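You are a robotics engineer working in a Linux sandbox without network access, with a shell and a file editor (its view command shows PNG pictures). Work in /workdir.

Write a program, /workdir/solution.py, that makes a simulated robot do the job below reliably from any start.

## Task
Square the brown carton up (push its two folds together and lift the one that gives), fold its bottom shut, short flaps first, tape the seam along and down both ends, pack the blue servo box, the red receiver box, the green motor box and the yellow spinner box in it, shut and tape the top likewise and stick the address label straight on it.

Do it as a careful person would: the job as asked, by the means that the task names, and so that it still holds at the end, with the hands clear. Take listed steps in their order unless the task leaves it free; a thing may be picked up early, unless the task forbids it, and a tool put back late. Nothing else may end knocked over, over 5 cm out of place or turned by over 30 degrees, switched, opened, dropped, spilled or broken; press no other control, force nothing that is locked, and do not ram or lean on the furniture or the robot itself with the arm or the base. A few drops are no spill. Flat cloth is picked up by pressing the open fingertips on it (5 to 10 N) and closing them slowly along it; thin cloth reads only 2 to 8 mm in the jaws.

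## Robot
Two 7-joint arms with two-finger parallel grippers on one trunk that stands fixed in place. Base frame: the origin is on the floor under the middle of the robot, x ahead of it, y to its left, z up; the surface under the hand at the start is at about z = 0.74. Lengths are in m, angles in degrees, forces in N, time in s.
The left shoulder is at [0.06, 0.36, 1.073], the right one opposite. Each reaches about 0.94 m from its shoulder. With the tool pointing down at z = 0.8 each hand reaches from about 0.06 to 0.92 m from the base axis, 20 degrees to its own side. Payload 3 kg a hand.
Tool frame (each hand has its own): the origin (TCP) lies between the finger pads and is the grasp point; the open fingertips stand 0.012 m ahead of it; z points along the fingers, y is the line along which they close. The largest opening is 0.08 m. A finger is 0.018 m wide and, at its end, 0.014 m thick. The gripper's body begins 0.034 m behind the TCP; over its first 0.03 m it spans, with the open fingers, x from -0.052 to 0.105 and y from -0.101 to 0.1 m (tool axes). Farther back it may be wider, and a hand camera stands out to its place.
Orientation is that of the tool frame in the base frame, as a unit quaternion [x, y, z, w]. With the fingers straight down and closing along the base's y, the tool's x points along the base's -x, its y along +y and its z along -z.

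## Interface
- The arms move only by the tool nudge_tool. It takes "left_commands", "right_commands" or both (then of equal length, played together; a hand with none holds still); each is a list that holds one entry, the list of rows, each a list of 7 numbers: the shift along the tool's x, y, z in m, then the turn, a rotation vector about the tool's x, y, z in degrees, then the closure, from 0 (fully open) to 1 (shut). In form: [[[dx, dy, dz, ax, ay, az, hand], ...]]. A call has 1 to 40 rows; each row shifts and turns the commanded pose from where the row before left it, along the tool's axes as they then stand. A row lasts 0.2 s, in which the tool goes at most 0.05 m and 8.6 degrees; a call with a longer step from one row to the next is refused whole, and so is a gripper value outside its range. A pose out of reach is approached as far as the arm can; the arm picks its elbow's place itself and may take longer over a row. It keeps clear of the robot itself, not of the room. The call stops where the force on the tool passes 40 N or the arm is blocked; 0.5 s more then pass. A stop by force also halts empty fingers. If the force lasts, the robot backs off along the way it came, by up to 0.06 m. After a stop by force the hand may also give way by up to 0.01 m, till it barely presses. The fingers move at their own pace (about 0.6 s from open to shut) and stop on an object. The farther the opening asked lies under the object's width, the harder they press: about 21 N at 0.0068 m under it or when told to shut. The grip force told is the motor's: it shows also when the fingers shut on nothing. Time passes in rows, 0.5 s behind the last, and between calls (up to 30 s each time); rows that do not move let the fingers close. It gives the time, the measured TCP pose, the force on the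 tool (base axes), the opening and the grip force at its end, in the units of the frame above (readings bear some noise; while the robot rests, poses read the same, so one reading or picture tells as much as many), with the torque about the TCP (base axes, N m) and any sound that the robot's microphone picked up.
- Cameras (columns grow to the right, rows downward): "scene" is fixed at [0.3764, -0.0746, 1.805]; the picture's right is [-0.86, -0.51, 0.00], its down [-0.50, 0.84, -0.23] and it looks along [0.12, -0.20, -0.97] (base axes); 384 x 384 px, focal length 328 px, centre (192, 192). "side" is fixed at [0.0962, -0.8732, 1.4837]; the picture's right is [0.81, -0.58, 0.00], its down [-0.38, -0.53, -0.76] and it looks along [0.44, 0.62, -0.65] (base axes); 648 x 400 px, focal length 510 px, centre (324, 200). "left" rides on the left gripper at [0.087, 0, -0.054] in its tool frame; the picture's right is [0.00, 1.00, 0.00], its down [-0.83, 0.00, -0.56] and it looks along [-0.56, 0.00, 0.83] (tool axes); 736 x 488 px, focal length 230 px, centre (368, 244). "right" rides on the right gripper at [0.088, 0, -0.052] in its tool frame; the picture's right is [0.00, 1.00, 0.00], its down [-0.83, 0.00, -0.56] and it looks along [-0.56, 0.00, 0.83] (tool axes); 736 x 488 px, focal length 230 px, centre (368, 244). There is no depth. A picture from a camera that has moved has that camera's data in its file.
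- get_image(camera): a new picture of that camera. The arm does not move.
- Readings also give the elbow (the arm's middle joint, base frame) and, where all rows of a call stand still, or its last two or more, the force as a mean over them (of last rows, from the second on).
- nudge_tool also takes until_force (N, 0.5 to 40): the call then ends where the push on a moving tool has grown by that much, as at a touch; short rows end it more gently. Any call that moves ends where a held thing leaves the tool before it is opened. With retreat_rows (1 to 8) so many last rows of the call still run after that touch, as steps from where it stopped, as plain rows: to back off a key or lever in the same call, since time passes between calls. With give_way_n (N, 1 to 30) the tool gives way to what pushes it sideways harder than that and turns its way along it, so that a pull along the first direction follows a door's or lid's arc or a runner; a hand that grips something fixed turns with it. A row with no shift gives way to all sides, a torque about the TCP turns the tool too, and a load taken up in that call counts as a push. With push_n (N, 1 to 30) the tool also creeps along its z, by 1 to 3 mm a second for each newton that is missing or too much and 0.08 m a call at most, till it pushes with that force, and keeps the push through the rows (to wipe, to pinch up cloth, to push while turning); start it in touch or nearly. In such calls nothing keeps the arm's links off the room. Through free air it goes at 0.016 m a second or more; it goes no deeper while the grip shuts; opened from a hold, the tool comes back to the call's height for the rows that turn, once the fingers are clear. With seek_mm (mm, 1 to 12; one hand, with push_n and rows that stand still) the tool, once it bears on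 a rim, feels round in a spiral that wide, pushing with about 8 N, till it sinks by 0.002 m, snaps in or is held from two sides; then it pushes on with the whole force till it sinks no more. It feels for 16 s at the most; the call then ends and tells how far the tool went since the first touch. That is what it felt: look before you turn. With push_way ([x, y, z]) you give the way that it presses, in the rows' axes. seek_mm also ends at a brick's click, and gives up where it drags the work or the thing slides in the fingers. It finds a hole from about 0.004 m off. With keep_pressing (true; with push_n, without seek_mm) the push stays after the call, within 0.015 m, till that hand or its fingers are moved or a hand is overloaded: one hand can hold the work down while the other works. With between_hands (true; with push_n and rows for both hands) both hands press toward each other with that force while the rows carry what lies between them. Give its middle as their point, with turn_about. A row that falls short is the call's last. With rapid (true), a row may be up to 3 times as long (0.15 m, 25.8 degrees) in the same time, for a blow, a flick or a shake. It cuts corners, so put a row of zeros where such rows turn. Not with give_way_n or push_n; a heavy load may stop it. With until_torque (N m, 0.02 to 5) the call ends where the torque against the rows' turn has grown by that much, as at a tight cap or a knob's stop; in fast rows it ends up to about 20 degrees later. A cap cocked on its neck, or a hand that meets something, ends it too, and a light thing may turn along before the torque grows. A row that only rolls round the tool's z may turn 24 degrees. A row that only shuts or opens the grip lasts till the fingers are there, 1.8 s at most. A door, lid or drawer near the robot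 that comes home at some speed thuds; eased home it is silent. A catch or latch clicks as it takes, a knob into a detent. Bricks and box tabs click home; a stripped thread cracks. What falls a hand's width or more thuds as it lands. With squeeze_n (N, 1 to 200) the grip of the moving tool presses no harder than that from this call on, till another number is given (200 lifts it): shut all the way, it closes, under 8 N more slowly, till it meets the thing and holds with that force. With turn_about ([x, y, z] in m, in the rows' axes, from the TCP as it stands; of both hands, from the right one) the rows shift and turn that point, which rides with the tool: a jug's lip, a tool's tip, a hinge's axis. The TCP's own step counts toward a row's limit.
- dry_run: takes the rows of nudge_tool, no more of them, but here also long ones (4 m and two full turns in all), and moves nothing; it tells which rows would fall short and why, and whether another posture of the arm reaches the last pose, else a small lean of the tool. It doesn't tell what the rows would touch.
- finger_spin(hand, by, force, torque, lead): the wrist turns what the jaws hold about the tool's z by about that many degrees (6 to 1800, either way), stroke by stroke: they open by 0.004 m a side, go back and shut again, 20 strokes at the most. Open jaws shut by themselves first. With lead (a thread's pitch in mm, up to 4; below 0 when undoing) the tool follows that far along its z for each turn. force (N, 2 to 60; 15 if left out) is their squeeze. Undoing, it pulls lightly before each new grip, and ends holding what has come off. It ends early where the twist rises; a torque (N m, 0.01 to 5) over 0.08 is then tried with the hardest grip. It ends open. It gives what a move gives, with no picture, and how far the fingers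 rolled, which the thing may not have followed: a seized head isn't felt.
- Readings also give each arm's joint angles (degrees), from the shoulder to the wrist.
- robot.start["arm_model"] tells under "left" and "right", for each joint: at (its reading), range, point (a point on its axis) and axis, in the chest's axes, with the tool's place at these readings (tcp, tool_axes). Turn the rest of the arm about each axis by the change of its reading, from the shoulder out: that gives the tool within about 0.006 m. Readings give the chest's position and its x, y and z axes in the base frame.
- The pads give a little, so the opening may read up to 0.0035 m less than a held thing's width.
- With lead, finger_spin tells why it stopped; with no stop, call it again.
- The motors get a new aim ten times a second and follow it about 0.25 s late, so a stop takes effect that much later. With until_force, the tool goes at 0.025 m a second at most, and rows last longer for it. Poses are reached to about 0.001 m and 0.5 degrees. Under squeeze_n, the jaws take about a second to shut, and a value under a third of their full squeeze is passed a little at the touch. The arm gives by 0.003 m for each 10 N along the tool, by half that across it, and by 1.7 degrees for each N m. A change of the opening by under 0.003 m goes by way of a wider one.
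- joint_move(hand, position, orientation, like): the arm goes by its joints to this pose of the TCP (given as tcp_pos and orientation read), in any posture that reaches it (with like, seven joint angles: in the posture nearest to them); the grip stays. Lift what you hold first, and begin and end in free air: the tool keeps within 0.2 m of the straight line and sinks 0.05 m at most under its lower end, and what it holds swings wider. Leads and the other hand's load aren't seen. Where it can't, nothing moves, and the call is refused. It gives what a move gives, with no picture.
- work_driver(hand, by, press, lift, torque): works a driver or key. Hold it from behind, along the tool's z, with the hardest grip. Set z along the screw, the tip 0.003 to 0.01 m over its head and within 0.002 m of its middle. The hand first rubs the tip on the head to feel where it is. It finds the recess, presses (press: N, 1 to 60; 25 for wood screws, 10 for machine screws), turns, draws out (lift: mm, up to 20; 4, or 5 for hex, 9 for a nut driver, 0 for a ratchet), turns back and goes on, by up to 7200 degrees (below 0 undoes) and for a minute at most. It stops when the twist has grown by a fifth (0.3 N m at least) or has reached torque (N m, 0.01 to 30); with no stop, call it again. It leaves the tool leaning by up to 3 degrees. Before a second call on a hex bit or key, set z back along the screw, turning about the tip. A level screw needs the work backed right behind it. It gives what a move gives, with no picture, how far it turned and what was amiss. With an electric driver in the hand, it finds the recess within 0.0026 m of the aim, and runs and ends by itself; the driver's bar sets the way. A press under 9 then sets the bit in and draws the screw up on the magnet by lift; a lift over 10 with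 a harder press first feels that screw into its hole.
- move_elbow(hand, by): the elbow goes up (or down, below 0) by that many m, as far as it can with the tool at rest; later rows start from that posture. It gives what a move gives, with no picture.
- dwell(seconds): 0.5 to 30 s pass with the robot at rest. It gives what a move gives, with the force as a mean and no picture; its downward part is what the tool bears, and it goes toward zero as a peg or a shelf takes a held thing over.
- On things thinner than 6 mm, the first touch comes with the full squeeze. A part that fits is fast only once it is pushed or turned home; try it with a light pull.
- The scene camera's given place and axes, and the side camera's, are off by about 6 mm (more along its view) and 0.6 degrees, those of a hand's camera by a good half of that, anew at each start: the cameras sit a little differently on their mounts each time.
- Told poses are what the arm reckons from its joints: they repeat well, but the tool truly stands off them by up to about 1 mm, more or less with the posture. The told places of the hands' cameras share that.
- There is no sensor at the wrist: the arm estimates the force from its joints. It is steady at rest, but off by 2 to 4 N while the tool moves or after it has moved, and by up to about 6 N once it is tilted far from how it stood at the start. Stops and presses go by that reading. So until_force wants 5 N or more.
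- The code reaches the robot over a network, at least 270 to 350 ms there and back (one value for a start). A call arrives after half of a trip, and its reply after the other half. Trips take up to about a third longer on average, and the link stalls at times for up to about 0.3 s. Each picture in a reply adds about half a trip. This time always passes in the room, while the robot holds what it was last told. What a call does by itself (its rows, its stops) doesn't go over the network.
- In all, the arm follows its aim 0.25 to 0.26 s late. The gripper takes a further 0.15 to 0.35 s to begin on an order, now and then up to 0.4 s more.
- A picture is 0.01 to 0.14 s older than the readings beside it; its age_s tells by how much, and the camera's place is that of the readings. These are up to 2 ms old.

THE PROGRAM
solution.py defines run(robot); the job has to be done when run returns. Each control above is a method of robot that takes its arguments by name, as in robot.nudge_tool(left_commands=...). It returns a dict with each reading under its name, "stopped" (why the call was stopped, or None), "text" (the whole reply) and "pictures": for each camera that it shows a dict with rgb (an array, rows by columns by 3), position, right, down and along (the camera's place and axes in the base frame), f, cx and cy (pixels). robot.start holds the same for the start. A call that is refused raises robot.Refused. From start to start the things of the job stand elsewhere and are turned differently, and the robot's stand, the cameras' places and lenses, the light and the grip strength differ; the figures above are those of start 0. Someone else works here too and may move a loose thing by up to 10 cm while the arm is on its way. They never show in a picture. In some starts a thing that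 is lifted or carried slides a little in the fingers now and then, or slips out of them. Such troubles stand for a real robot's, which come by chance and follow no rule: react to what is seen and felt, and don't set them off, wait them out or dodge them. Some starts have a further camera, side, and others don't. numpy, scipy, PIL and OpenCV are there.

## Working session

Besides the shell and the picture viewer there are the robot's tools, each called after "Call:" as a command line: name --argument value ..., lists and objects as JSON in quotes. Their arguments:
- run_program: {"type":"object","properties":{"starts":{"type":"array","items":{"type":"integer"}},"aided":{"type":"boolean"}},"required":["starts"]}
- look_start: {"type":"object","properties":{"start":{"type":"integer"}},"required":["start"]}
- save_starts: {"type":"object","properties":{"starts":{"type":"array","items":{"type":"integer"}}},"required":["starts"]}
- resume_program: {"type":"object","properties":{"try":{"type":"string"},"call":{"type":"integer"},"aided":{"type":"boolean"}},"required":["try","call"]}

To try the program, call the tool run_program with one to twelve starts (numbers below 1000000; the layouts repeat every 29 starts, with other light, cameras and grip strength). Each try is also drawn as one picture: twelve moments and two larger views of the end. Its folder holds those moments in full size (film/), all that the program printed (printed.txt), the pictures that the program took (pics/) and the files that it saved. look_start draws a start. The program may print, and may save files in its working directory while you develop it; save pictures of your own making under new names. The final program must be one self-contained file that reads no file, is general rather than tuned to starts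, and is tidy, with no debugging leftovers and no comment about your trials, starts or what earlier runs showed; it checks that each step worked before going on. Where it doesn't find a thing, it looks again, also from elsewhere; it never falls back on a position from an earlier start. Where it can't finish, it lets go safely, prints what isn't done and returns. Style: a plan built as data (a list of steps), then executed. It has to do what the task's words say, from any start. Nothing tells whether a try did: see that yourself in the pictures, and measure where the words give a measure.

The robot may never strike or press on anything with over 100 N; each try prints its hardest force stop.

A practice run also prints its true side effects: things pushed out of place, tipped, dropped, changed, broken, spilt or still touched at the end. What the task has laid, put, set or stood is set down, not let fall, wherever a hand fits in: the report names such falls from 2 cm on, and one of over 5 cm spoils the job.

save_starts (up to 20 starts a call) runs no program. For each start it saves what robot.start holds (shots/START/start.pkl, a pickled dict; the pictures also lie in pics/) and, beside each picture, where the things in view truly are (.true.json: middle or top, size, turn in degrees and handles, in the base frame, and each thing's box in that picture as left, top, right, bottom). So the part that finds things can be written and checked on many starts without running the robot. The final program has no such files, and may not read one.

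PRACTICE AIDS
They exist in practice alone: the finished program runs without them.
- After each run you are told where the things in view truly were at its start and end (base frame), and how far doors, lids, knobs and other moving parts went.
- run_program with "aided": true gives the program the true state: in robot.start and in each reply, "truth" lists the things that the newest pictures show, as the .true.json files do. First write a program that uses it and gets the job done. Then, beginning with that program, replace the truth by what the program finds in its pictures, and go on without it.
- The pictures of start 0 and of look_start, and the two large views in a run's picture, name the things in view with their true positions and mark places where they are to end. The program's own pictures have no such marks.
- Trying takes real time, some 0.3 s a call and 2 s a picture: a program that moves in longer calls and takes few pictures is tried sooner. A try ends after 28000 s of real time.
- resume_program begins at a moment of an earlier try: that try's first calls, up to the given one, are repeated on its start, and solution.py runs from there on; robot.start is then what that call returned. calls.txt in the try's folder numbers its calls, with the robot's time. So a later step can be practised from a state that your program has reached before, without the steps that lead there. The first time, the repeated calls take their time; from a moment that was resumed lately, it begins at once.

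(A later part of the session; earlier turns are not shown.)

Call:
run_program --starts '[208,214,216,217,224,225,226,228,229,231]'

```text
start 208: the program ran to its end; ended at 1080 s after 409 calls; force stops 0; side effects: none; picture: runs/102_start208/film.png
truly, at the start (base frame, m): blue servo box middle [0.595, -0.014, 0.754], turned 16.0 degrees; brown carton inside top [0.605, -0.214, 0.818], turned -104.0 degrees; red receiver box middle [0.506, -0.01, 0.752], turned -116.0 degrees; green motor box middle [0.744, -0.047, 0.76], turned -10.0 degrees; yellow spinner box middle [0.812, -0.286, 0.758], turned -15.0 degrees; address label middle [0.885, -0.134, 0.815], turned -70.0 degrees; brown carton back bottom flap middle [0.526, -0.349, 0.751], turned to 0.0 degrees (shut 90.0, open 0.0); brown carton right bottom flap middle [0.522, -0.379, 0.744], turned to -0.0 degrees (shut 90.0, open 0.0); brown carton front bottom flap middle [0.562, -0.203, 0.742], turned to 0.0 degrees (shut 90.0, open 0.0); brown carton left bottom flap middle [0.573, -0.175, 0.748], turned to 0.0 degrees (shut 90.0, open 0.0); yellow polishing cloth middle [0.483, 0.151, 0.763], its own corners [[0.562, 0.175, 0.743], [0.542, 0.101, 0.75], [0.501, 0.096, 0.741], [0.457, 0.234, 0.742]], 22% lying open; brown carton back wall middle [0.612, -0.37, 0.751], turned to 178.0 degrees (shut 90.0, open 0.0); brown carton right wall middle [0.604, -0.4, 0.744], turned to 2.0 degrees (shut 90.0, open 0.0); brown carton left wall middle [0.656, -0.196, 0.748], turned to 2.0 degrees (shut 90.0, open 0.0); brown carton back top flap middle [0.698, -0.392, 0.751], turned to 0.0 degrees (shut 90.0, open 0.0); brown carton right top flap middle [0.687, -0.42, 0.744], turned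 to -0.0 degrees (shut 90.0, open 0.0)
truly, at the end (base frame, m): brown carton middle [0.551, -0.226, 0.792], turned 4.0 degrees; blue servo box middle [0.551, -0.269, 0.758], turned -176.0 degrees; brown carton inside top [0.557, -0.302, 0.748], turned 4.0 degrees; red receiver box middle [0.554, -0.336, 0.757], turned -88.0 degrees; green motor box middle [0.555, -0.335, 0.789], turned -87.0 degrees; yellow spinner box middle [0.551, -0.27, 0.79], turned -168.0 degrees; address label middle [0.554, -0.266, 0.845], turned 94.0 degrees; brown carton back top flap middle [0.553, -0.341, 0.843], turned to 90.0 degrees (shut 90.0, open 0.0); brown carton back wall middle [0.556, -0.379, 0.792], turned to 87.6 degrees (shut 90.0, open 0.0); red tape gun middle [0.661, -0.62, 0.769], turned -4.0 degrees; brown carton left top flap middle [0.485, -0.309, 0.839], turned to 90.9 degrees (shut 90.0, open 0.0); yellow polishing cloth middle [0.483, 0.151, 0.763], its own corners [[0.562, 0.175, 0.743], [0.542, 0.101, 0.75], [0.501, 0.096, 0.741], [0.457, 0.234, 0.742]], 22% lying open; brown carton left wall middle [0.447, -0.31, 0.792], turned to 92.4 degrees (shut 90.0, open 0.0)
truly, parts that move: brown carton back bottom flap turns from 90 (shut) to 0 (open) degrees: 0 at the start, 0 to 90.3 on the way, 90 at the end; brown carton right bottom flap turns from 90 (shut) to 0 (open) degrees: -0 at the start, -0 to 152.7 on the way, 89.7 at the end; brown carton front bottom flap turns from 90 (shut) to 0 (open) degrees: 0 at the start, 0 to 90.3 on the way, 90 at the end; brown carton left bottom flap turns from 90 (shut) to 0 (open) degrees: 0 at the start, 0 to 150.3 on the way, 89.7 at the end; brown carton back wall turns from 90 (shut) to 0 (open) degrees: 178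 at the start, 45 to 178 on the way, 87.6 at the end; brown carton right wall turns from 90 (shut) to 0 (open) degrees: 2 at the start, 2 to 135 on the way, 92.4 at the end; brown carton left wall turns from 90 (shut) to 0 (open) degrees: 2 at the start, 2 to 135 on the way, 92.4 at the end; brown carton back top flap turns from 90 (shut) to 0 (open) degrees: 0 at the start, -120.5 to 90.4 on the way, 90 at the end
The carton is packed, taped and labelled.

start 214: the program ran to its end; ended at 1556 s after 621 calls; force stops 0; side effects: none; picture: runs/102_start214/film.png
truly, at the start (base frame, m): brown carton middle [0.594, -0.379, 0.742], turned -92.0 degrees; blue servo box middle [0.587, -0.171, 0.754], turned -84.0 degrees; brown carton inside top [0.55, -0.377, 0.818], turned -92.0 degrees; red receiver box middle [0.496, -0.161, 0.752], turned 11.0 degrees; green motor box middle [0.684, -0.183, 0.76], turned 129.0 degrees; yellow spinner box middle [0.711, -0.092, 0.758], turned -18.0 degrees; address label middle [0.804, -0.139, 0.815], turned -100.0 degrees; grey sock middle [0.661, 0.03, 0.769], its own corners (two of the hem, then the upper outer ends) [[0.635, -0.005, 0.745], [0.69, 0.047, 0.749], [0.648, 0.066, 0.75], [0.693, 0.071, 0.75]], the middle of its top edge [0.659, -0.009, 0.775], 21% lying open; brown carton back bottom flap middle [0.501, -0.526, 0.751], turned to 0.0 degrees (shut 90.0, open 0.0); brown carton front bottom flap middle [0.506, -0.376, 0.742], turned to 0.0 degrees (shut 90.0, open 0.0); brown carton left bottom flap middle [0.51, -0.346, 0.748], turned to 0.0 degrees (shut 90.0, open 0.0); brown carton right bottom flap middle [0.504, -0.556, 0.744], turned to -0.0 degrees (shut 90.0, open 0.0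); yellow polishing cloth middle [0.483, 0.051, 0.763], its own corners [[0.563, 0.075, 0.743], [0.542, 0.001, 0.75], [0.502, -0.004, 0.741], [0.457, 0.134, 0.742]], 22% lying open; grey sock middle [0.805, 0.026, 0.771], its own corners (two of the hem, then the upper outer ends) [[0.759, 0.046, 0.743], [0.795, 0.006, 0.754], [0.813, 0.034, 0.741], [0.83, 0.081, 0.742]], the middle of its top edge [0.813, 0.039, 0.83], 22% lying open; brown carton back wall middle [0.59, -0.529, 0.751], turned to 178.0 degrees (shut 90.0, open 0.0); brown carton left wall middle [0.595, -0.349, 0.748], turned to 2.0 degrees (shut 90.0, open 0.0)
truly, at the end (base frame, m): brown carton middle [0.549, -0.231, 0.792], turned 4.0 degrees; blue servo box middle [0.547, -0.272, 0.757], turned -176.0 degrees; brown carton inside top [0.554, -0.307, 0.748], turned 4.0 degrees; red receiver box middle [0.552, -0.344, 0.755], turned 4.0 degrees; green motor box middle [0.551, -0.338, 0.787], turned 1.0 degrees; yellow spinner box middle [0.546, -0.275, 0.789], turned -86.0 degrees; address label middle [0.804, -0.139, 0.815], turned -100.0 degrees; brown carton back top flap middle [0.553, -0.359, 0.872], turned to 41.5 degrees (shut 90.0, open 0.0); brown carton back wall middle [0.554, -0.384, 0.792], turned to 88.0 degrees (shut 90.0, open 0.0); brown carton left top flap middle [0.483, -0.314, 0.84], turned to 88.8 degrees (shut 90.0, open 0.0); brown carton left wall middle [0.445, -0.315, 0.792], turned to 92.0 degrees (shut 90.0, open 0.0); brown carton front top flap middle [0.551, -0.256, 0.872], turned to 41.0 degrees (shut 90.0, open 0.0); brown carton right top flap middle [0.62, -0.301, 0.84], turned to 89.0 degrees (shut 90.0, open 0.0)
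truly, parts that move: brown carton back bottom flap turns from 90 (shut) to 0 (open) degrees: 0 at the start, 0 to 90.3 on the way, 90 at the end; brown carton front bottom flap turns from 90 (shut) to 0 (open) degrees: 0 at the start, -0.1 to 90.3 on the way, 90 at the end; brown carton left bottom flap turns from 90 (shut) to 0 (open) degrees: 0 at the start, 0 to 151.3 on the way, 89.7 at the end; brown carton right bottom flap turns from 90 (shut) to 0 (open) degrees: -0 at the start, -0 to 153 on the way, 89.7 at the end; brown carton back wall turns from 90 (shut) to 0 (open) degrees: 178 at the start, 45 to 178 on the way, 88 at the end; brown carton left wall turns from 90 (shut) to 0 (open) degrees: 2 at the start, 2 to 135 on the way, 92 at the end; brown carton right wall turns from 90 (shut) to 0 (open) degrees: 2 at the start, 2 to 135 on the way, 92 at the end; brown carton back top flap turns from 90 (shut) to 0 (open) degrees: 0 at the start, -121.7 to 90.3 on the way, 41.5 at the end
While trying to pack the yellow spinner box: stopped in row 14 (right hand): the held thing left the tool; the commanded pose is now the measured one
While trying to tape the top: stopped in row 20 (right hand): the held thing left the tool; the commanded pose is now the measured one
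While trying to tape the top: right hand out of reach, approached as far as the arm can: row 12 (row 12: the arm is stretched; short by 0.006 m and 0.0 degrees)
While trying to tape the top: right hand out of reach, approached as far as the arm can: row 12 (row 12: the arm is stretched; short by 0.011 m and 0.0 degrees)
While trying to tape the top: right hand out of reach, approached as far as the arm can: row 12 (row 12: the arm is stretched; short by 0.006 m and 0.0 degrees)
While trying to tape the top: right hand out of reach, approached as far as the arm can: row 12 (row 12: the arm is stretched; short by 0.008 m and 0.0 degrees)
While trying to tape the top: right hand out of reach, approached as far as the arm can: row 12 (row 12: the arm is stretched; short by 0.026 m and 0.0 degrees)
While trying to tape the top: right hand out of reach, approached as far as the arm can: row 12 (row 12: the arm is stretched; short by 0.013 m and 0.0 degrees)
Not done: tape the top; take the label; stick the label on; press it on; leave the tape gun in its place; clear the hands

start 216: the program ran to its end; ended at 1151 s after 435 calls; force stops 0; side effects: none; picture: runs/102_start216/film.png
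truly, at the start (base frame, m): brown carton middle [0.542, -0.271, 0.742], turned -77.0 degrees; blue servo box middle [0.468, -0.104, 0.754], turned 26.0 degrees; brown carton inside top [0.499, -0.281, 0.818], turned -77.0 degrees; red receiver box middle [0.43, -0.005, 0.752], turned 84.0 degrees; green motor box middle [0.549, -0.094, 0.76], turned 3.0 degrees; yellow spinner box middle [0.688, 0.023, 0.758], turned -78.0 degrees; address label middle [0.699, -0.089, 0.815], turned -120.0 degrees; grey sock middle [0.561, 0.13, 0.769], its own corners (two of the hem, then the upper outer ends) [[0.535, 0.095, 0.745], [0.59, 0.147, 0.749], [0.548, 0.166, 0.75], [0.593, 0.171, 0.75]], the middle of its top edge [0.559, 0.091, 0.775], 21% lying open; grey sock middle [0.705, 0.126, 0.771], its own corners (two of the hem, then the upper outer ends) [[0.659, 0.146, 0.743], [0.695, 0.106, 0.754], [0.713, 0.134, 0.741], [0.73, 0.181, 0.742]], the middle of its top edge [0.713, 0.139, 0.83], 22% lying open; label feeder middle [0.721, -0.102, 0.777], turned -120.0 degrees; brown carton back bottom flap middle [0.491, -0.438, 0.751], turned to 0.0 degrees (shut 90.0, open 0.0); brown carton front bottom flap middle [0.456, -0.292, 0.742], turned to 0.0 degrees (shut 90.0, open 0.0); brown carton left bottom flap middle [0.453, -0.262, 0.748], turned to 0.0 degrees (shut 90.0, open 0.0); brown carton right bottom flap middle [0.501, -0.466, 0.744], turned to -0.0 degrees (shut 90.0, open 0.0); yellow polishing cloth middle [0.383, 0.151, 0.763], its own corners [[0.462, 0.175, 0.743], [0.442, 0.101, 0.75], [0.401, 0.096, 0.741], [0.357, 0.234, 0.742]], 22% lying open; brown carton back wall middle [0.577, -0.417, 0.751], turned to 178.0 degrees (shut 90.0, open 0.0)
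truly, at the end (base frame, m): brown carton middle [0.541, -0.235, 0.792], turned 1.0 degrees; blue servo box middle [0.539, -0.279, 0.759], turned -91.0 degrees; brown carton inside top [0.542, -0.312, 0.748], turned 1.0 degrees; red receiver box middle [0.538, -0.344, 0.759], turned 90.0 degrees; green motor box middle [0.539, -0.347, 0.791], turned 90.0 degrees; yellow spinner box middle [0.54, -0.276, 0.791], turned 91.0 degrees; address label middle [0.542, -0.279, 0.845], turned 90.0 degrees; red tape gun middle [0.6, -0.638, 0.769], turned 21.0 degrees; brown carton back top flap middle [0.536, -0.351, 0.843], turned to 89.9 degrees (shut 90.0, open 0.0); yellow polishing cloth middle [0.383, 0.151, 0.763], its own corners [[0.462, 0.175, 0.743], [0.442, 0.101, 0.75], [0.401, 0.096, 0.741], [0.357, 0.234, 0.742]], 22% lying open; brown carton back wall middle [0.536, -0.389, 0.792], turned to 87.6 degrees (shut 90.0, open 0.0); brown carton left top flap middle [0.47, -0.314, 0.839], turned to 90.3 degrees (shut 90.0, open 0.0); brown carton left wall middle [0.432, -0.313, 0.792], turned to 92.4 degrees (shut 90.0, open 0.0); brown carton right top flap middle [0.608, -0.31, 0.839], turned to 90.0 degrees (shut 90.0, open 0.0); red terry cloth middle [0.627, 0.304, 0.76], its own corners [[0.617, 0.329, 0.743], [0.731, 0.328, 0.743], [0.74, 0.3, 0.743], [0.544, 0.37, 0.743]], 26% lying open; brown carton front top flap middle [0.542, -0.273, 0.843], turned to 90.3 degrees (shut 90.0, open 0.0)
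truly, parts that move: brown carton back bottom flap turns from 90 (shut) to 0 (open) degrees: 0 at the start, 0 to 90.3 on the way, 90 at the end; brown carton front bottom flap turns from 90 (shut) to 0 (open) degrees: 0 at the start, 0 to 90.3 on the way, 90 at the end; brown carton left bottom flap turns from 90 (shut) to 0 (open) degrees: 0 at the start, 0 to 151.3 on the way, 89.7 at the end; brown carton right bottom flap turns from 90 (shut) to 0 (open) degrees: -0 at the start, -0 to 151.6 on the way, 89.7 at the end; brown carton back wall turns from 90 (shut) to 0 (open) degrees: 178 at the start, 45 to 178 on the way, 87.6 at the end; brown carton right wall turns from 90 (shut) to 0 (open) degrees: 2 at the start, 2 to 135 on the way, 92.4 at the end; brown carton back top flap turns from 90 (shut) to 0 (open) degrees: 0 at the start, -121 to 90.3 on the way, 89.9 at the end; brown carton right top flap turns from 90 (shut) to 0 (open) degrees: -0 at the start, -24.6 to 148.8 on the way, 90 at the end
The carton is packed, taped and labelled.

start 217: the program ran to its end; ended at 1075 s after 422 calls; force stops 0; side effects: none; picture: runs/102_start217/film.png
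truly, at the start (base frame, m): brown carton middle [0.563, -0.267, 0.742], turned -77.0 degrees; blue servo box middle [0.438, -0.101, 0.754], turned -88.0 degrees; brown carton inside top [0.519, -0.277, 0.818], turned -77.0 degrees; red receiver box middle [0.419, -0.017, 0.752], turned 176.0 degrees; green motor box middle [0.551, -0.091, 0.76], turned 64.0 degrees; yellow spinner box middle [0.581, -0.01, 0.758], turned 1.0 degrees; address label middle [0.752, -0.133, 0.815], turned -92.0 degrees; brown carton back bottom flap middle [0.51, -0.433, 0.751], turned to 0.0 degrees (shut 90.0, open 0.0); brown carton back wall middle [0.597, -0.413, 0.751], turned to 178.0 degrees (shut 90.0, open 0.0); brown carton front bottom flap middle [0.476, -0.287, 0.742], turned to 0.0 degrees (shut 90.0, open 0.0); brown carton back top flap middle [0.683, -0.393, 0.751], turned to 0.0 degrees (shut 90.0, open 0.0); brown carton left bottom flap middle [0.473, -0.257, 0.748], turned to 0.0 degrees (shut 90.0, open 0.0); brown carton left wall middle [0.556, -0.238, 0.748], turned to 2.0 degrees (shut 90.0, open 0.0); grey sock middle [0.561, 0.13, 0.769], its own corners (two of the hem, then the upper outer ends) [[0.535, 0.095, 0.745], [0.59, 0.147, 0.749], [0.548, 0.166, 0.75], [0.593, 0.171, 0.75]], the middle of its top edge [0.559, 0.091, 0.775], 21% lying open; brown carton front top flap middle [0.649, -0.247, 0.742], turned to 0.0 degrees (shut 90.0, open 0.0); brown carton left top flap middle [0.638, -0.218, 0.748], turned to 0.0 degrees (shut 90.0, open 0.0)
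truly, at the end (base frame, m): brown carton middle [0.539, -0.231, 0.793], turned 6.0 degrees; blue servo box middle [0.542, -0.278, 0.758], turned 96.0 degrees; brown carton inside top [0.547, -0.307, 0.748], turned 6.0 degrees; red receiver box middle [0.548, -0.344, 0.755], turned -174.0 degrees; green motor box middle [0.548, -0.34, 0.787], turned 96.0 degrees; yellow spinner box middle [0.541, -0.279, 0.79], turned -174.0 degrees; address label middle [0.546, -0.274, 0.845], turned 96.0 degrees; red tape gun middle [0.553, -0.711, 0.769], turned -1.0 degrees; brown carton back top flap middle [0.546, -0.346, 0.843], turned to 90.0 degrees (shut 90.0, open 0.0); yellow polishing cloth middle [0.383, 0.151, 0.763], its own corners [[0.462, 0.175, 0.743], [0.442, 0.101, 0.75], [0.401, 0.096, 0.741], [0.357, 0.234, 0.742]], 22% lying open; brown carton back wall middle [0.55, -0.384, 0.792], turned to 88.5 degrees (shut 90.0, open 0.0); brown carton left top flap middle [0.476, -0.316, 0.839], turned to 89.9 degrees (shut 90.0, open 0.0); brown carton left wall middle [0.438, -0.319, 0.792], turned to 91.5 degrees (shut 90.0, open 0.0); red terry cloth middle [0.627, 0.304, 0.76], its own corners [[0.617, 0.329, 0.743], [0.731, 0.328, 0.743], [0.74, 0.3, 0.743], [0.544, 0.37, 0.743]], 26% lying open; brown carton right top flap middle [0.613, -0.299, 0.839], turned to 90.2 degrees (shut 90.0, open 0.0); brown carton front top flap middle [0.543, -0.269, 0.843], turned to 90.3 degrees (shut 90.0, open 0.0)
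truly, parts that move: brown carton back bottom flap turns from 90 (shut) to 0 (open) degrees: 0 at the start, 0 to 90.3 on the way, 89.9 at the end; brown carton back wall turns from 90 (shut) to 0 (open) degrees: 178 at the start, 45 to 178 on the way, 88.5 at the end; brown carton front bottom flap turns from 90 (shut) to 0 (open) degrees: 0 at the start, 0 to 90.3 on the way, 89.9 at the end; brown carton back top flap turns from 90 (shut) to 0 (open) degrees: 0 at the start, -121.1 to 90.3 on the way, 90 at the end; brown carton left bottom flap turns from 90 (shut) to 0 (open) degrees: 0 at the start, 0 to 150.3 on the way, 89.7 at the end; brown carton left wall turns from 90 (shut) to 0 (open) degrees: 2 at the start, 2 to 135 on the way, 91.5 at the end; brown carton front top flap turns from 90 (shut) to 0 (open) degrees: 0 at the start, -122.2 to 90.3 on the way, 90.3 at the end; brown carton left top flap turns from 90 (shut) to 0 (open) degrees: 0 at the start, -77.2 to 149.9 on the way, 89.9 at the end
The carton is packed, taped and labelled.

start 224: the program ran to its end; ended at 1100 s after 424 calls; force stops 0; side effects: none; picture: runs/102_start224/film.png
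truly, at the start (base frame, m): brown carton middle [0.497, -0.212, 0.742], turned -104.0 degrees; blue servo box middle [0.637, -0.096, 0.754], turned -17.0 degrees; brown carton inside top [0.453, -0.201, 0.818], turned -104.0 degrees; red receiver box middle [0.615, 0.005, 0.752], turned 126.0 degrees; green motor box middle [0.492, -0.033, 0.76], turned 83.0 degrees; yellow spinner box middle [0.771, 0.012, 0.758], turned -148.0 degrees; address label middle [0.756, -0.114, 0.815], turned -82.0 degrees; grey sock middle [0.561, 0.13, 0.769], its own corners (two of the hem, then the upper outer ends) [[0.535, 0.095, 0.745], [0.59, 0.147, 0.749], [0.548, 0.166, 0.75], [0.593, 0.171, 0.75]], the middle of its top edge [0.559, 0.091, 0.775], 21% lying open; grey sock middle [0.705, 0.126, 0.771], its own corners (two of the hem, then the upper outer ends) [[0.659, 0.146, 0.743], [0.695, 0.106, 0.754], [0.713, 0.134, 0.741], [0.73, 0.181, 0.742]], the middle of its top edge [0.713, 0.139, 0.83], 22% lying open; red terry cloth middle [0.627, 0.304, 0.76], its own corners [[0.617, 0.329, 0.743], [0.731, 0.328, 0.743], [0.74, 0.3, 0.743], [0.544, 0.37, 0.743]], 26% lying open; yellow polishing cloth middle [0.383, 0.151, 0.763], its own corners [[0.462, 0.175, 0.743], [0.442, 0.101, 0.75], [0.401, 0.096, 0.741], [0.357, 0.234, 0.742]], 22% lying open; brown carton back wall middle [0.46, -0.357, 0.751], turned to 178.0 degrees (shut 90.0, open 0.0); brown carton right wall middle [0.452, -0.387, 0.744], turned to 2.0 degrees (shut 90.0, open 0.0); brown carton back top flap middle [0.546, -0.379, 0.751], turned to 0.0 degrees (shut 90.0, open 0.0); brown carton right top flap middle [0.535, -0.407, 0.744], turned to -0.0 degrees (shut 90.0, open 0.0); brown carton back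 bottom flap middle [0.374, -0.335, 0.751], turned to 0.0 degrees (shut 90.0, open 0.0)
truly, at the end (base frame, m): brown carton middle [0.544, -0.234, 0.792], turned 4.0 degrees; blue servo box middle [0.545, -0.279, 0.758], turned -176.0 degrees; brown carton inside top [0.549, -0.311, 0.748], turned 4.0 degrees; red receiver box middle [0.548, -0.343, 0.759], turned -86.0 degrees; green motor box middle [0.549, -0.343, 0.791], turned 95.0 degrees; address label middle [0.548, -0.278, 0.845], turned 94.0 degrees; brown carton back top flap middle [0.546, -0.35, 0.843], turned to 90.0 degrees (shut 90.0, open 0.0); red tape gun middle [0.628, -0.669, 0.769], turned 10.0 degrees; yellow polishing cloth middle [0.383, 0.151, 0.763], its own corners [[0.462, 0.175, 0.743], [0.442, 0.101, 0.75], [0.401, 0.096, 0.741], [0.357, 0.234, 0.742]], 22% lying open; brown carton back wall middle [0.549, -0.388, 0.792], turned to 87.6 degrees (shut 90.0, open 0.0); brown carton left top flap middle [0.478, -0.318, 0.839], turned to 90.0 degrees (shut 90.0, open 0.0); brown carton left wall middle [0.439, -0.319, 0.792], turned to 92.4 degrees (shut 90.0, open 0.0); red terry cloth middle [0.627, 0.304, 0.76], its own corners [[0.617, 0.329, 0.743], [0.731, 0.328, 0.743], [0.74, 0.3, 0.743], [0.544, 0.37, 0.743]], 26% lying open; brown carton right top flap middle [0.614, -0.305, 0.839], turned to 90.0 degrees (shut 90.0, open 0.0); brown carton front top flap middle [0.546, -0.272, 0.843], turned to 90.3 degrees (shut 90.0, open 0.0)
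truly, parts that move: brown carton back wall turns from 90 (shut) to 0 (open) degrees: 178 at the start, 45 to 178 on the way, 87.6 at the end; brown carton right wall turns from 90 (shut) to 0 (open) degrees: 2 at the start, 2 to 135 on the way, 92.4 at the end; brown carton back top flap turns from 90 (shut) to 0 (open) degrees: 0 at the start, -120.1 to 90.3 on the way, 90 at the end; brown carton right top flap turns from 90 (shut) to 0 (open) degrees: -0 at the start, -22.4 to 151.3 on the way, 90 at the end; brown carton back bottom flap turns from 90 (shut) to 0 (open) degrees: 0 at the start, 0 to 90.3 on the way, 90 at the end; brown carton left wall turns from 90 (shut) to 0 (open) degrees: 2 at the start, 2 to 135 on the way, 92.4 at the end; brown carton left bottom flap turns from 90 (shut) to 0 (open) degrees: 0 at the start, 0 to 149.5 on the way, 89.7 at the end; brown carton left top flap turns from 90 (shut) to 0 (open) degrees: 0 at the start, -72.7 to 149.4 on the way, 90 at the end
The carton is packed, taped and labelled.

start 225: the program ran to its end; ended at 1143 s after 435 calls; force stops 0; side effects: none; picture: runs/102_start225/film.png
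truly, at the start (base frame, m): brown carton middle [0.464, -0.247, 0.742], turned -83.0 degrees; blue servo box middle [0.544, -0.061, 0.754], turned 167.0 degrees; brown carton inside top [0.42, -0.252, 0.818], turned -83.0 degrees; red receiver box middle [0.429, 0.011, 0.752], turned 91.0 degrees; green motor box middle [0.685, 0.008, 0.76], turned -169.0 degrees; yellow spinner box middle [0.798, 0.001, 0.758], turned -84.0 degrees; address label middle [0.737, -0.141, 0.815], turned -86.0 degrees; grey sock middle [0.561, 0.13, 0.769], its own corners (two of the hem, then the upper outer ends) [[0.535, 0.095, 0.745], [0.59, 0.147, 0.749], [0.548, 0.166, 0.75], [0.593, 0.171, 0.75]], the middle of its top edge [0.559, 0.091, 0.775], 21% lying open; grey sock middle [0.705, 0.126, 0.771], its own corners (two of the hem, then the upper outer ends) [[0.659, 0.146, 0.743], [0.695, 0.106, 0.754], [0.713, 0.134, 0.741], [0.73, 0.181, 0.742]], the middle of its top edge [0.713, 0.139, 0.83], 22% lying open; brown carton back bottom flap middle [0.394, -0.406, 0.751], turned to 0.0 degrees (shut 90.0, open 0.0); brown carton back wall middle [0.482, -0.396, 0.751], turned to 178.0 degrees (shut 90.0, open 0.0); brown carton right bottom flap middle [0.401, -0.436, 0.744], turned to -0.0 degrees (shut 90.0, open 0.0); brown carton right wall middle [0.485, -0.426, 0.744], turned to 2.0 degrees (shut 90.0, open 0.0); brown carton front bottom flap middle [0.376, -0.258, 0.742], turned to 0.0 degrees (shut 90.0, open 0.0); label feeder middle [0.763, -0.14, 0.777], turned -86.0 degrees; brown carton left bottom flap middle [0.376, -0.227, 0.748], turned to 0.0 degrees (shut 90.0, open 0.0)
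truly, at the end (base frame, m): brown carton middle [0.52, -0.247, 0.792], turned 1.0 degrees; blue servo box middle [0.517, -0.288, 0.758], turned 2.0 degrees; brown carton inside top [0.522, -0.324, 0.748], turned 1.0 degrees; red receiver box middle [0.519, -0.359, 0.759], turned 91.0 degrees; green motor box middle [0.519, -0.359, 0.791], turned -179.0 degrees; yellow spinner box middle [0.517, -0.292, 0.79], turned 91.0 degrees; address label middle [0.522, -0.289, 0.845], turned 91.0 degrees; red tape gun middle [0.557, -0.625, 0.769], turned 0.0 degrees; brown carton back top flap middle [0.516, -0.363, 0.843], turned to 90.0 degrees (shut 90.0, open 0.0); brown carton back wall middle [0.517, -0.401, 0.792], turned to 87.7 degrees (shut 90.0, open 0.0); brown carton left top flap middle [0.45, -0.327, 0.839], turned to 90.6 degrees (shut 90.0, open 0.0); yellow polishing cloth middle [0.383, 0.151, 0.763], its own corners [[0.462, 0.175, 0.743], [0.442, 0.101, 0.75], [0.401, 0.096, 0.741], [0.357, 0.234, 0.742]], 22% lying open; brown carton right top flap middle [0.587, -0.321, 0.839], turned to 90.0 degrees (shut 90.0, open 0.0); brown carton left wall middle [0.412, -0.327, 0.792], turned to 92.3 degrees (shut 90.0, open 0.0); brown carton front top flap middle [0.521, -0.285, 0.843], turned to 90.3 degrees (shut 90.0, open 0.0); red terry cloth middle [0.627, 0.304, 0.76], its own corners [[0.617, 0.329, 0.743], [0.731, 0.328, 0.743], [0.74, 0.3, 0.743], [0.544, 0.37, 0.743]], 26% lying open
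truly, parts that move: brown carton back bottom flap turns from 90 (shut) to 0 (open) degrees: 0 at the start, 0 to 90.3 on the way, 90 at the end; brown carton back wall turns from 90 (shut) to 0 (open) degrees: 178 at the start, 45 to 178 on the way, 87.7 at the end; brown carton right bottom flap turns from 90 (shut) to 0 (open) degrees: -0 at the start, -0 to 153.2 on the way, 89.7 at the end; brown carton right wall turns from 90 (shut) to 0 (open) degrees: 2 at the start, 2 to 135 on the way, 92.3 at the end; brown carton front bottom flap turns from 90 (shut) to 0 (open) degrees: 0 at the start, 0 to 90.3 on the way, 90 at the end; brown carton left bottom flap turns from 90 (shut) to 0 (open) degrees: 0 at the start, 0 to 151.3 on the way, 89.7 at the end; brown carton right top flap turns from 90 (shut) to 0 (open) degrees: -0 at the start, -23.1 to 151.6 on the way, 90 at the end; brown carton back top flap turns from 90 (shut) to 0 (open) degrees: 0 at the start, -122.2 to 90.4 on the way, 90 at the end
The carton is packed, taped and labelled.

start 226: the program ran to its end; ended at 1151 s after 436 calls; force stops 0; side effects: none; picture: runs/102_start226/film.png
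truly, at the start (base frame, m): brown carton middle [0.499, -0.297, 0.742], turned -79.0 degrees; blue servo box middle [0.434, -0.108, 0.754], turned -172.0 degrees; brown carton inside top [0.455, -0.305, 0.818], turned -79.0 degrees; red receiver box middle [0.601, -0.004, 0.752], turned -130.0 degrees; green motor box middle [0.55, -0.13, 0.76], turned 85.0 degrees; yellow spinner box middle [0.642, -0.137, 0.758], turned -81.0 degrees; address label middle [0.743, -0.144, 0.815], turned -90.0 degrees; grey sock middle [0.561, 0.13, 0.769], its own corners (two of the hem, then the upper outer ends) [[0.535, 0.095, 0.745], [0.59, 0.147, 0.749], [0.548, 0.166, 0.75], [0.593, 0.171, 0.75]], the middle of its top edge [0.559, 0.091, 0.775], 21% lying open; brown carton back bottom flap middle [0.44, -0.46, 0.751], turned to 0.0 degrees (shut 90.0, open 0.0); brown carton front bottom flap middle [0.412, -0.313, 0.742], turned to 0.0 degrees (shut 90.0, open 0.0); brown carton left bottom flap middle [0.41, -0.283, 0.748], turned to 0.0 degrees (shut 90.0, open 0.0); grey sock middle [0.705, 0.126, 0.771], its own corners (two of the hem, then the upper outer ends) [[0.659, 0.146, 0.743], [0.695, 0.106, 0.754], [0.713, 0.134, 0.741], [0.73, 0.181, 0.742]], the middle of its top edge [0.713, 0.139, 0.83], 22% lying open; yellow polishing cloth middle [0.383, 0.151, 0.763], its own corners [[0.462, 0.175, 0.743], [0.442, 0.101, 0.75], [0.401, 0.096, 0.741], [0.357, 0.234, 0.742]], 22% lying open; brown carton left top flap middle [0.577, -0.251, 0.748], turned to 0.0 degrees (shut 90.0, open 0.0); brown carton right bottom flap middle [0.449, -0.489, 0.744], turned to -0.0 degrees (shut 90.0, open 0.0); brown carton left wall middle [0.493, -0.267, 0.748], turned to 2.0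 degrees (shut 90.0, open 0.0)
truly, at the end (base frame, m): brown carton middle [0.547, -0.226, 0.793], turned 2.0 degrees; blue servo box middle [0.546, -0.268, 0.758], turned 2.0 degrees; brown carton inside top [0.55, -0.303, 0.748], turned 2.0 degrees; red receiver box middle [0.549, -0.34, 0.755], turned 2.0 degrees; green motor box middle [0.55, -0.335, 0.787], turned -178.0 degrees; yellow spinner box middle [0.546, -0.273, 0.79], turned -178.0 degrees; address label middle [0.552, -0.265, 0.845], turned 91.0 degrees; red tape gun middle [0.587, -0.664, 0.769], turned 10.0 degrees; brown carton back top flap middle [0.545, -0.342, 0.843], turned to 90.0 degrees (shut 90.0, open 0.0); yellow polishing cloth middle [0.383, 0.151, 0.763], its own corners [[0.462, 0.175, 0.743], [0.442, 0.101, 0.75], [0.401, 0.096, 0.741], [0.357, 0.234, 0.742]], 22% lying open; brown carton back wall middle [0.546, -0.38, 0.792], turned to 87.8 degrees (shut 90.0, open 0.0); brown carton left top flap middle [0.478, -0.307, 0.839], turned to 89.9 degrees (shut 90.0, open 0.0); brown carton left wall middle [0.44, -0.307, 0.792], turned to 92.2 degrees (shut 90.0, open 0.0); red terry cloth middle [0.627, 0.304, 0.76], its own corners [[0.617, 0.329, 0.743], [0.731, 0.328, 0.743], [0.74, 0.3, 0.743], [0.544, 0.37, 0.743]], 26% lying open; brown carton right top flap middle [0.616, -0.299, 0.839], turned to 89.9 degrees (shut 90.0, open 0.0)
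truly, parts that move: brown carton back bottom flap turns from 90 (shut) to 0 (open) degrees: 0 at the start, 0 to 90.3 on the way, 89.9 at the end; brown carton front bottom flap turns from 90 (shut) to 0 (open) degrees: 0 at the start, 0 to 90.3 on the way, 89.9 at the end; brown carton left bottom flap turns from 90 (shut) to 0 (open) degrees: 0 at the start, 0 to 151.6 on the way, 89.7 at the end; brown carton left top flap turns from 90 (shut) to 0 (open) degrees: 0 at the start, -75.5 to 150.5 on the way, 89.9 at the end; brown carton right bottom flap turns from 90 (shut) to 0 (open) degrees: -0 at the start, -0 to 151.7 on the way, 89.7 at the end; brown carton left wall turns from 90 (shut) to 0 (open) degrees: 2 at the start, 2 to 135 on the way, 92.2 at the end; brown carton back wall turns from 90 (shut) to 0 (open) degrees: 178 at the start, 45 to 178 on the way, 87.8 at the end; brown carton right wall turns from 90 (shut) to 0 (open) degrees: 2 at the start, 2 to 135 on the way, 92.2 at the end
The carton is packed, taped and labelled.

start 228: the program ran to its end; ended at 1222 s after 471 calls; force stops 0; side effects: linen sock2 was pushed out of place; picture: runs/102_start228/film.png
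truly, at the start (base frame, m): brown carton middle [0.734, -0.263, 0.742], turned -77.0 degrees; blue servo box middle [0.561, -0.169, 0.754], turned -17.0 degrees; brown carton inside top [0.691, -0.274, 0.818], turned -77.0 degrees; red receiver box middle [0.734, -0.078, 0.752], turned 61.0 degrees; green motor box middle [0.646, -0.105, 0.76], turned 180.0 degrees; yellow spinner box middle [0.823, 0.005, 0.758], turned 123.0 degrees; address label middle [0.877, -0.129, 0.815], turned -72.0 degrees; yellow polishing cloth middle [0.483, 0.151, 0.763], its own corners [[0.562, 0.175, 0.743], [0.542, 0.101, 0.75], [0.501, 0.096, 0.741], [0.457, 0.234, 0.742]], 22% lying open; grey sock middle [0.661, 0.13, 0.769], its own corners (two of the hem, then the upper outer ends) [[0.635, 0.095, 0.745], [0.69, 0.147, 0.749], [0.648, 0.166, 0.75], [0.693, 0.171, 0.75]], the middle of its top edge [0.659, 0.091, 0.775], 21% lying open; brown carton front bottom flap middle [0.648, -0.284, 0.742], turned to 0.0 degrees (shut 90.0, open 0.0); brown carton left bottom flap middle [0.645, -0.253, 0.748], turned to 0.0 degrees (shut 90.0, open 0.0); brown carton back bottom flap middle [0.682, -0.43, 0.751], turned to 0.0 degrees (shut 90.0, open 0.0); grey sock middle [0.805, 0.126, 0.771], its own corners (two of the hem, then the upper outer ends) [[0.759, 0.146, 0.743], [0.795, 0.106, 0.754], [0.813, 0.134, 0.741], [0.83, 0.181, 0.742]], the middle of its top edge [0.813, 0.139, 0.83], 22% lying open; red terry cloth middle [0.727, 0.304, 0.76], its own corners [[0.717, 0.329, 0.743], [0.831, 0.328, 0.743], [0.84, 0.3, 0.743], [0.644, 0.37, 0.743]], 26% lying open; brown carton right bottom flap middle [0.693, -0.458, 0.744], turned to -0.0 degrees (shut 90.0, open 0.0);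 brown carton left wall middle [0.727, -0.234, 0.748], turned to 2.0 degrees (shut 90.0, open 0.0)
truly, at the end (base frame, m): brown carton middle [0.554, -0.236, 0.793], turned 6.0 degrees; blue servo box middle [0.557, -0.281, 0.758], turned -84.0 degrees; brown carton inside top [0.562, -0.313, 0.748], turned 6.0 degrees; red receiver box middle [0.561, -0.353, 0.755], turned -170.0 degrees; green motor box middle [0.56, -0.344, 0.787], turned -174.0 degrees; yellow spinner box middle [0.556, -0.279, 0.79], turned 96.0 degrees; address label middle [0.56, -0.277, 0.845], turned 96.0 degrees; brown carton back top flap middle [0.561, -0.352, 0.843], turned to 90.0 degrees (shut 90.0, open 0.0); brown carton left top flap middle [0.491, -0.321, 0.839], turned to 89.9 degrees (shut 90.0, open 0.0); brown carton back wall middle [0.565, -0.39, 0.792], turned to 88.1 degrees (shut 90.0, open 0.0); yellow polishing cloth middle [0.483, 0.151, 0.763], its own corners [[0.562, 0.175, 0.743], [0.542, 0.101, 0.75], [0.501, 0.096, 0.741], [0.457, 0.234, 0.742]], 22% lying open; brown carton left wall middle [0.453, -0.324, 0.792], turned to 91.9 degrees (shut 90.0, open 0.0); red tape gun middle [0.704, -0.701, 0.769], turned -2.0 degrees; brown carton front top flap middle [0.558, -0.274, 0.843], turned to 90.2 degrees (shut 90.0, open 0.0); brown carton right top flap middle [0.627, -0.304, 0.839], turned to 89.9 degrees (shut 90.0, open 0.0)
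truly, parts that move: brown carton front bottom flap turns from 90 (shut) to 0 (open) degrees: 0 at the start, 0 to 90.3 on the way, 89.9 at the end; brown carton left bottom flap turns from 90 (shut) to 0 (open) degrees: 0 at the start, 0 to 148.9 on the way, 89.7 at the end; brown carton back bottom flap turns from 90 (shut) to 0 (open) degrees: 0 at the start, 0 to 90.3 on the way, 89.9 at the end; brown carton right bottom flap turns from 90 (shut) to 0 (open) degrees: -0 at the start, -0 to 151.5 on the way, 89.7 at the end; brown carton left wall turns from 90 (shut) to 0 (open) degrees: 2 at the start, 2 to 135 on the way, 91.9 at the end; brown carton back wall turns from 90 (shut) to 0 (open) degrees: 178 at the start, 45 to 178 on the way, 88.1 at the end; brown carton right wall turns from 90 (shut) to 0 (open) degrees: 2 at the start, 2 to 135 on the way, 91.9 at the end; brown carton right top flap turns from 90 (shut) to 0 (open) degrees: -0 at the start, -21.2 to 149.4 on the way, 89.9 at the end
While trying to make room: left hand out of reach, approached as far as the arm can: row 1 (row 1: joint 7 at its end (1 is at the shoulder); short by 0.014 m and 0.0 degrees)
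The carton is packed, taped and labelled.

start 229: the program ran to its end; ended at 1166 s after 451 calls; force stops 0; side effects: none; picture: runs/102_start229/film.png
truly, at the start (base frame, m): brown carton middle [0.526, -0.308, 0.742], turned -86.0 degrees; blue servo box middle [0.592, 0.007, 0.754], turned 124.0 degrees; brown carton inside top [0.482, -0.311, 0.818], turned -86.0 degrees; red receiver box middle [0.537, -0.09, 0.752], turned -36.0 degrees; green motor box middle [0.45, -0.122, 0.76], turned 152.0 degrees; yellow spinner box middle [0.807, -0.049, 0.758], turned -94.0 degrees; address label middle [0.646, -0.113, 0.815], turned -85.0 degrees; yellow polishing cloth middle [0.383, 0.151, 0.763], its own corners [[0.462, 0.175, 0.743], [0.442, 0.101, 0.75], [0.401, 0.096, 0.741], [0.357, 0.234, 0.742]], 22% lying open; brown carton back bottom flap middle [0.447, -0.463, 0.751], turned to 0.0 degrees (shut 90.0, open 0.0); grey sock middle [0.561, 0.13, 0.769], its own corners (two of the hem, then the upper outer ends) [[0.535, 0.095, 0.745], [0.59, 0.147, 0.749], [0.548, 0.166, 0.75], [0.593, 0.171, 0.75]], the middle of its top edge [0.559, 0.091, 0.775], 21% lying open; brown carton front bottom flap middle [0.438, -0.314, 0.742], turned to 0.0 degrees (shut 90.0, open 0.0); brown carton left bottom flap middle [0.44, -0.283, 0.748], turned to 0.0 degrees (shut 90.0, open 0.0); brown carton right bottom flap middle [0.453, -0.493, 0.744], turned to -0.0 degrees (shut 90.0, open 0.0); brown carton back wall middle [0.536, -0.458, 0.751], turned to 178.0 degrees (shut 90.0, open 0.0); brown carton left wall middle [0.525, -0.278, 0.748], turned to 2.0 degrees (shut 90.0, open 0.0); brown carton right wall middle [0.538, -0.488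, 0.744], turned to 2.0 degrees (shut 90.0, open 0.0)
truly, at the end (base frame, m): brown carton middle [0.524, -0.257, 0.793], turned 0.0 degrees; blue servo box middle [0.52, -0.299, 0.759], turned -80.0 degrees; brown carton inside top [0.524, -0.334, 0.748], turned 0.0 degrees; red receiver box middle [0.521, -0.369, 0.755], turned 1.0 degrees; green motor box middle [0.521, -0.369, 0.787], turned -180.0 degrees; yellow spinner box middle [0.521, -0.304, 0.791], turned 1.0 degrees; address label middle [0.524, -0.3, 0.845], turned 90.0 degrees; brown carton back top flap middle [0.518, -0.373, 0.843], turned to 89.9 degrees (shut 90.0, open 0.0); red tape gun middle [0.567, -0.667, 0.769], turned 10.0 degrees; brown carton back wall middle [0.518, -0.411, 0.792], turned to 87.7 degrees (shut 90.0, open 0.0); brown carton left top flap middle [0.452, -0.336, 0.839], turned to 90.0 degrees (shut 90.0, open 0.0); yellow polishing cloth middle [0.383, 0.151, 0.763], its own corners [[0.462, 0.175, 0.743], [0.442, 0.101, 0.75], [0.401, 0.096, 0.741], [0.357, 0.234, 0.742]], 22% lying open; brown carton right top flap middle [0.59, -0.332, 0.839], turned to 90.0 degrees (shut 90.0, open 0.0); brown carton front top flap middle [0.524, -0.296, 0.843], turned to 90.3 degrees (shut 90.0, open 0.0); brown carton left wall middle [0.414, -0.335, 0.792], turned to 92.3 degrees (shut 90.0, open 0.0); brown carton back bottom flap middle [0.518, -0.373, 0.742], turned to 89.9 degrees (shut 90.0, open 0.0)
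truly, parts that move: brown carton back bottom flap turns from 90 (shut) to 0 (open) degrees: 0 at the start, 0 to 90.3 on the way, 89.9 at the end; brown carton front bottom flap turns from 90 (shut) to 0 (open) degrees: 0 at the start, 0 to 90.3 on the way, 90 at the end; brown carton left bottom flap turns from 90 (shut) to 0 (open) degrees: 0 at the start, 0 to 150.9 on the way, 89.7 at the end; brown carton right bottom flap turns from 90 (shut) to 0 (open) degrees: -0 at the start, -0 to 152 on the way, 89.7 at the end; brown carton back wall turns from 90 (shut) to 0 (open) degrees: 178 at the start, 45 to 178 on the way, 87.7 at the end; brown carton left wall turns from 90 (shut) to 0 (open) degrees: 2 at the start, 2 to 135 on the way, 92.3 at the end; brown carton right wall turns from 90 (shut) to 0 (open) degrees: 2 at the start, 2 to 135 on the way, 92.3 at the end; brown carton back top flap turns from 90 (shut) to 0 (open) degrees: 0 at the start, -122.2 to 90.3 on the way, 89.9 at the end
While trying to pack the red receiver box: the red box isn't where it was
The carton is packed, taped and labelled.

start 231: the program ran to its end; ended at 1218 s after 472 calls; force stops 0; side effects: none; picture: runs/102_start231/film.png
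truly, at the start (base frame, m): brown carton middle [0.638, -0.269, 0.742], turned -90.0 degrees; blue servo box middle [0.767, -0.002, 0.754], turned 7.0 degrees; brown carton inside top [0.594, -0.269, 0.818], turned -90.0 degrees; red receiver box middle [0.514, -0.059, 0.752], turned -3.0 degrees; green motor box middle [0.666, -0.013, 0.76], turned 85.0 degrees; yellow spinner box middle [0.746, -0.085, 0.758], turned 54.0 degrees; address label middle [0.843, -0.144, 0.815], turned -90.0 degrees; yellow polishing cloth middle [0.483, 0.151, 0.763], its own corners [[0.562, 0.175, 0.743], [0.542, 0.101, 0.75], [0.501, 0.096, 0.741], [0.457, 0.234, 0.742]], 22% lying open; brown carton back bottom flap middle [0.549, -0.419, 0.751], turned to 0.0 degrees (shut 90.0, open 0.0); grey sock middle [0.661, 0.13, 0.769], its own corners (two of the hem, then the upper outer ends) [[0.635, 0.095, 0.745], [0.69, 0.147, 0.749], [0.648, 0.166, 0.75], [0.693, 0.171, 0.75]], the middle of its top edge [0.659, 0.091, 0.775], 21% lying open; brown carton back wall middle [0.638, -0.419, 0.751], turned to 178.0 degrees (shut 90.0, open 0.0); brown carton right bottom flap middle [0.553, -0.449, 0.744], turned to -0.0 degrees (shut 90.0, open 0.0); brown carton front bottom flap middle [0.549, -0.269, 0.742], turned to 0.0 degrees (shut 90.0, open 0.0); brown carton left bottom flap middle [0.553, -0.239, 0.748], turned to 0.0 degrees (shut 90.0, open 0.0); brown carton right wall middle [0.638, -0.449, 0.744], turned to 2.0 degrees (shut 90.0, open 0.0); brown carton left wall middle [0.638, -0.239, 0.748], turned to 2.0 degrees (shut 90.0, open 0.0)
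truly, at the end (base frame, m): brown carton middle [0.552, -0.236, 0.792], turned 4.0 degrees; blue servo box middle [0.555, -0.281, 0.758], turned 5.0 degrees; brown carton inside top [0.557, -0.313, 0.748], turned 4.0 degrees; red receiver box middle [0.556, -0.35, 0.755], turned 4.0 degrees; green motor box middle [0.555, -0.345, 0.787], turned 94.0 degrees; yellow spinner box middle [0.553, -0.282, 0.79], turned -176.0 degrees; address label middle [0.557, -0.275, 0.845], turned 93.0 degrees; brown carton back top flap middle [0.555, -0.352, 0.843], turned to 90.0 degrees (shut 90.0, open 0.0); brown carton back wall middle [0.558, -0.39, 0.792], turned to 88.2 degrees (shut 90.0, open 0.0); brown carton left top flap middle [0.487, -0.319, 0.839], turned to 90.0 degrees (shut 90.0, open 0.0); yellow polishing cloth middle [0.483, 0.151, 0.763], its own corners [[0.562, 0.175, 0.743], [0.542, 0.101, 0.75], [0.501, 0.096, 0.741], [0.457, 0.234, 0.742]], 22% lying open; red tape gun middle [0.683, -0.657, 0.769], turned 9.0 degrees; brown carton left wall middle [0.448, -0.32, 0.792], turned to 91.8 degrees (shut 90.0, open 0.0); brown carton right top flap middle [0.624, -0.307, 0.839], turned to 90.0 degrees (shut 90.0, open 0.0); brown carton front top flap middle [0.555, -0.274, 0.843], turned to 90.3 degrees (shut 90.0, open 0.0)
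truly, parts that move: brown carton back bottom flap turns from 90 (shut) to 0 (open) degrees: 0 at the start, 0 to 90.3 on the way, 90 at the end; brown carton back wall turns from 90 (shut) to 0 (open) degrees: 178 at the start, 45 to 178 on the way, 88.2 at the end; brown carton right bottom flap turns from 90 (shut) to 0 (open) degrees: -0 at the start, -0 to 151.6 on the way, 89.7 at the end; brown carton front bottom flap turns from 90 (shut) to 0 (open) degrees: 0 at the start, 0 to 90.3 on the way, 90 at the end; brown carton left bottom flap turns from 90 (shut) to 0 (open) degrees: 0 at the start, 0 to 150 on the way, 89.7 at the end; brown carton right wall turns from 90 (shut) to 0 (open) degrees: 2 at the start, 2 to 135 on the way, 91.8 at the end; brown carton left wall turns from 90 (shut) to 0 (open) degrees: 2 at the start, 2 to 135 on the way, 91.8 at the end; brown carton back top flap turns from 90 (shut) to 0 (open) degrees: 0 at the start, -121 to 90.3 on the way, 90 at the end
While trying to bring the flat carton into reach: the red box isn't where it was
The carton is packed, taped and labelled.
```

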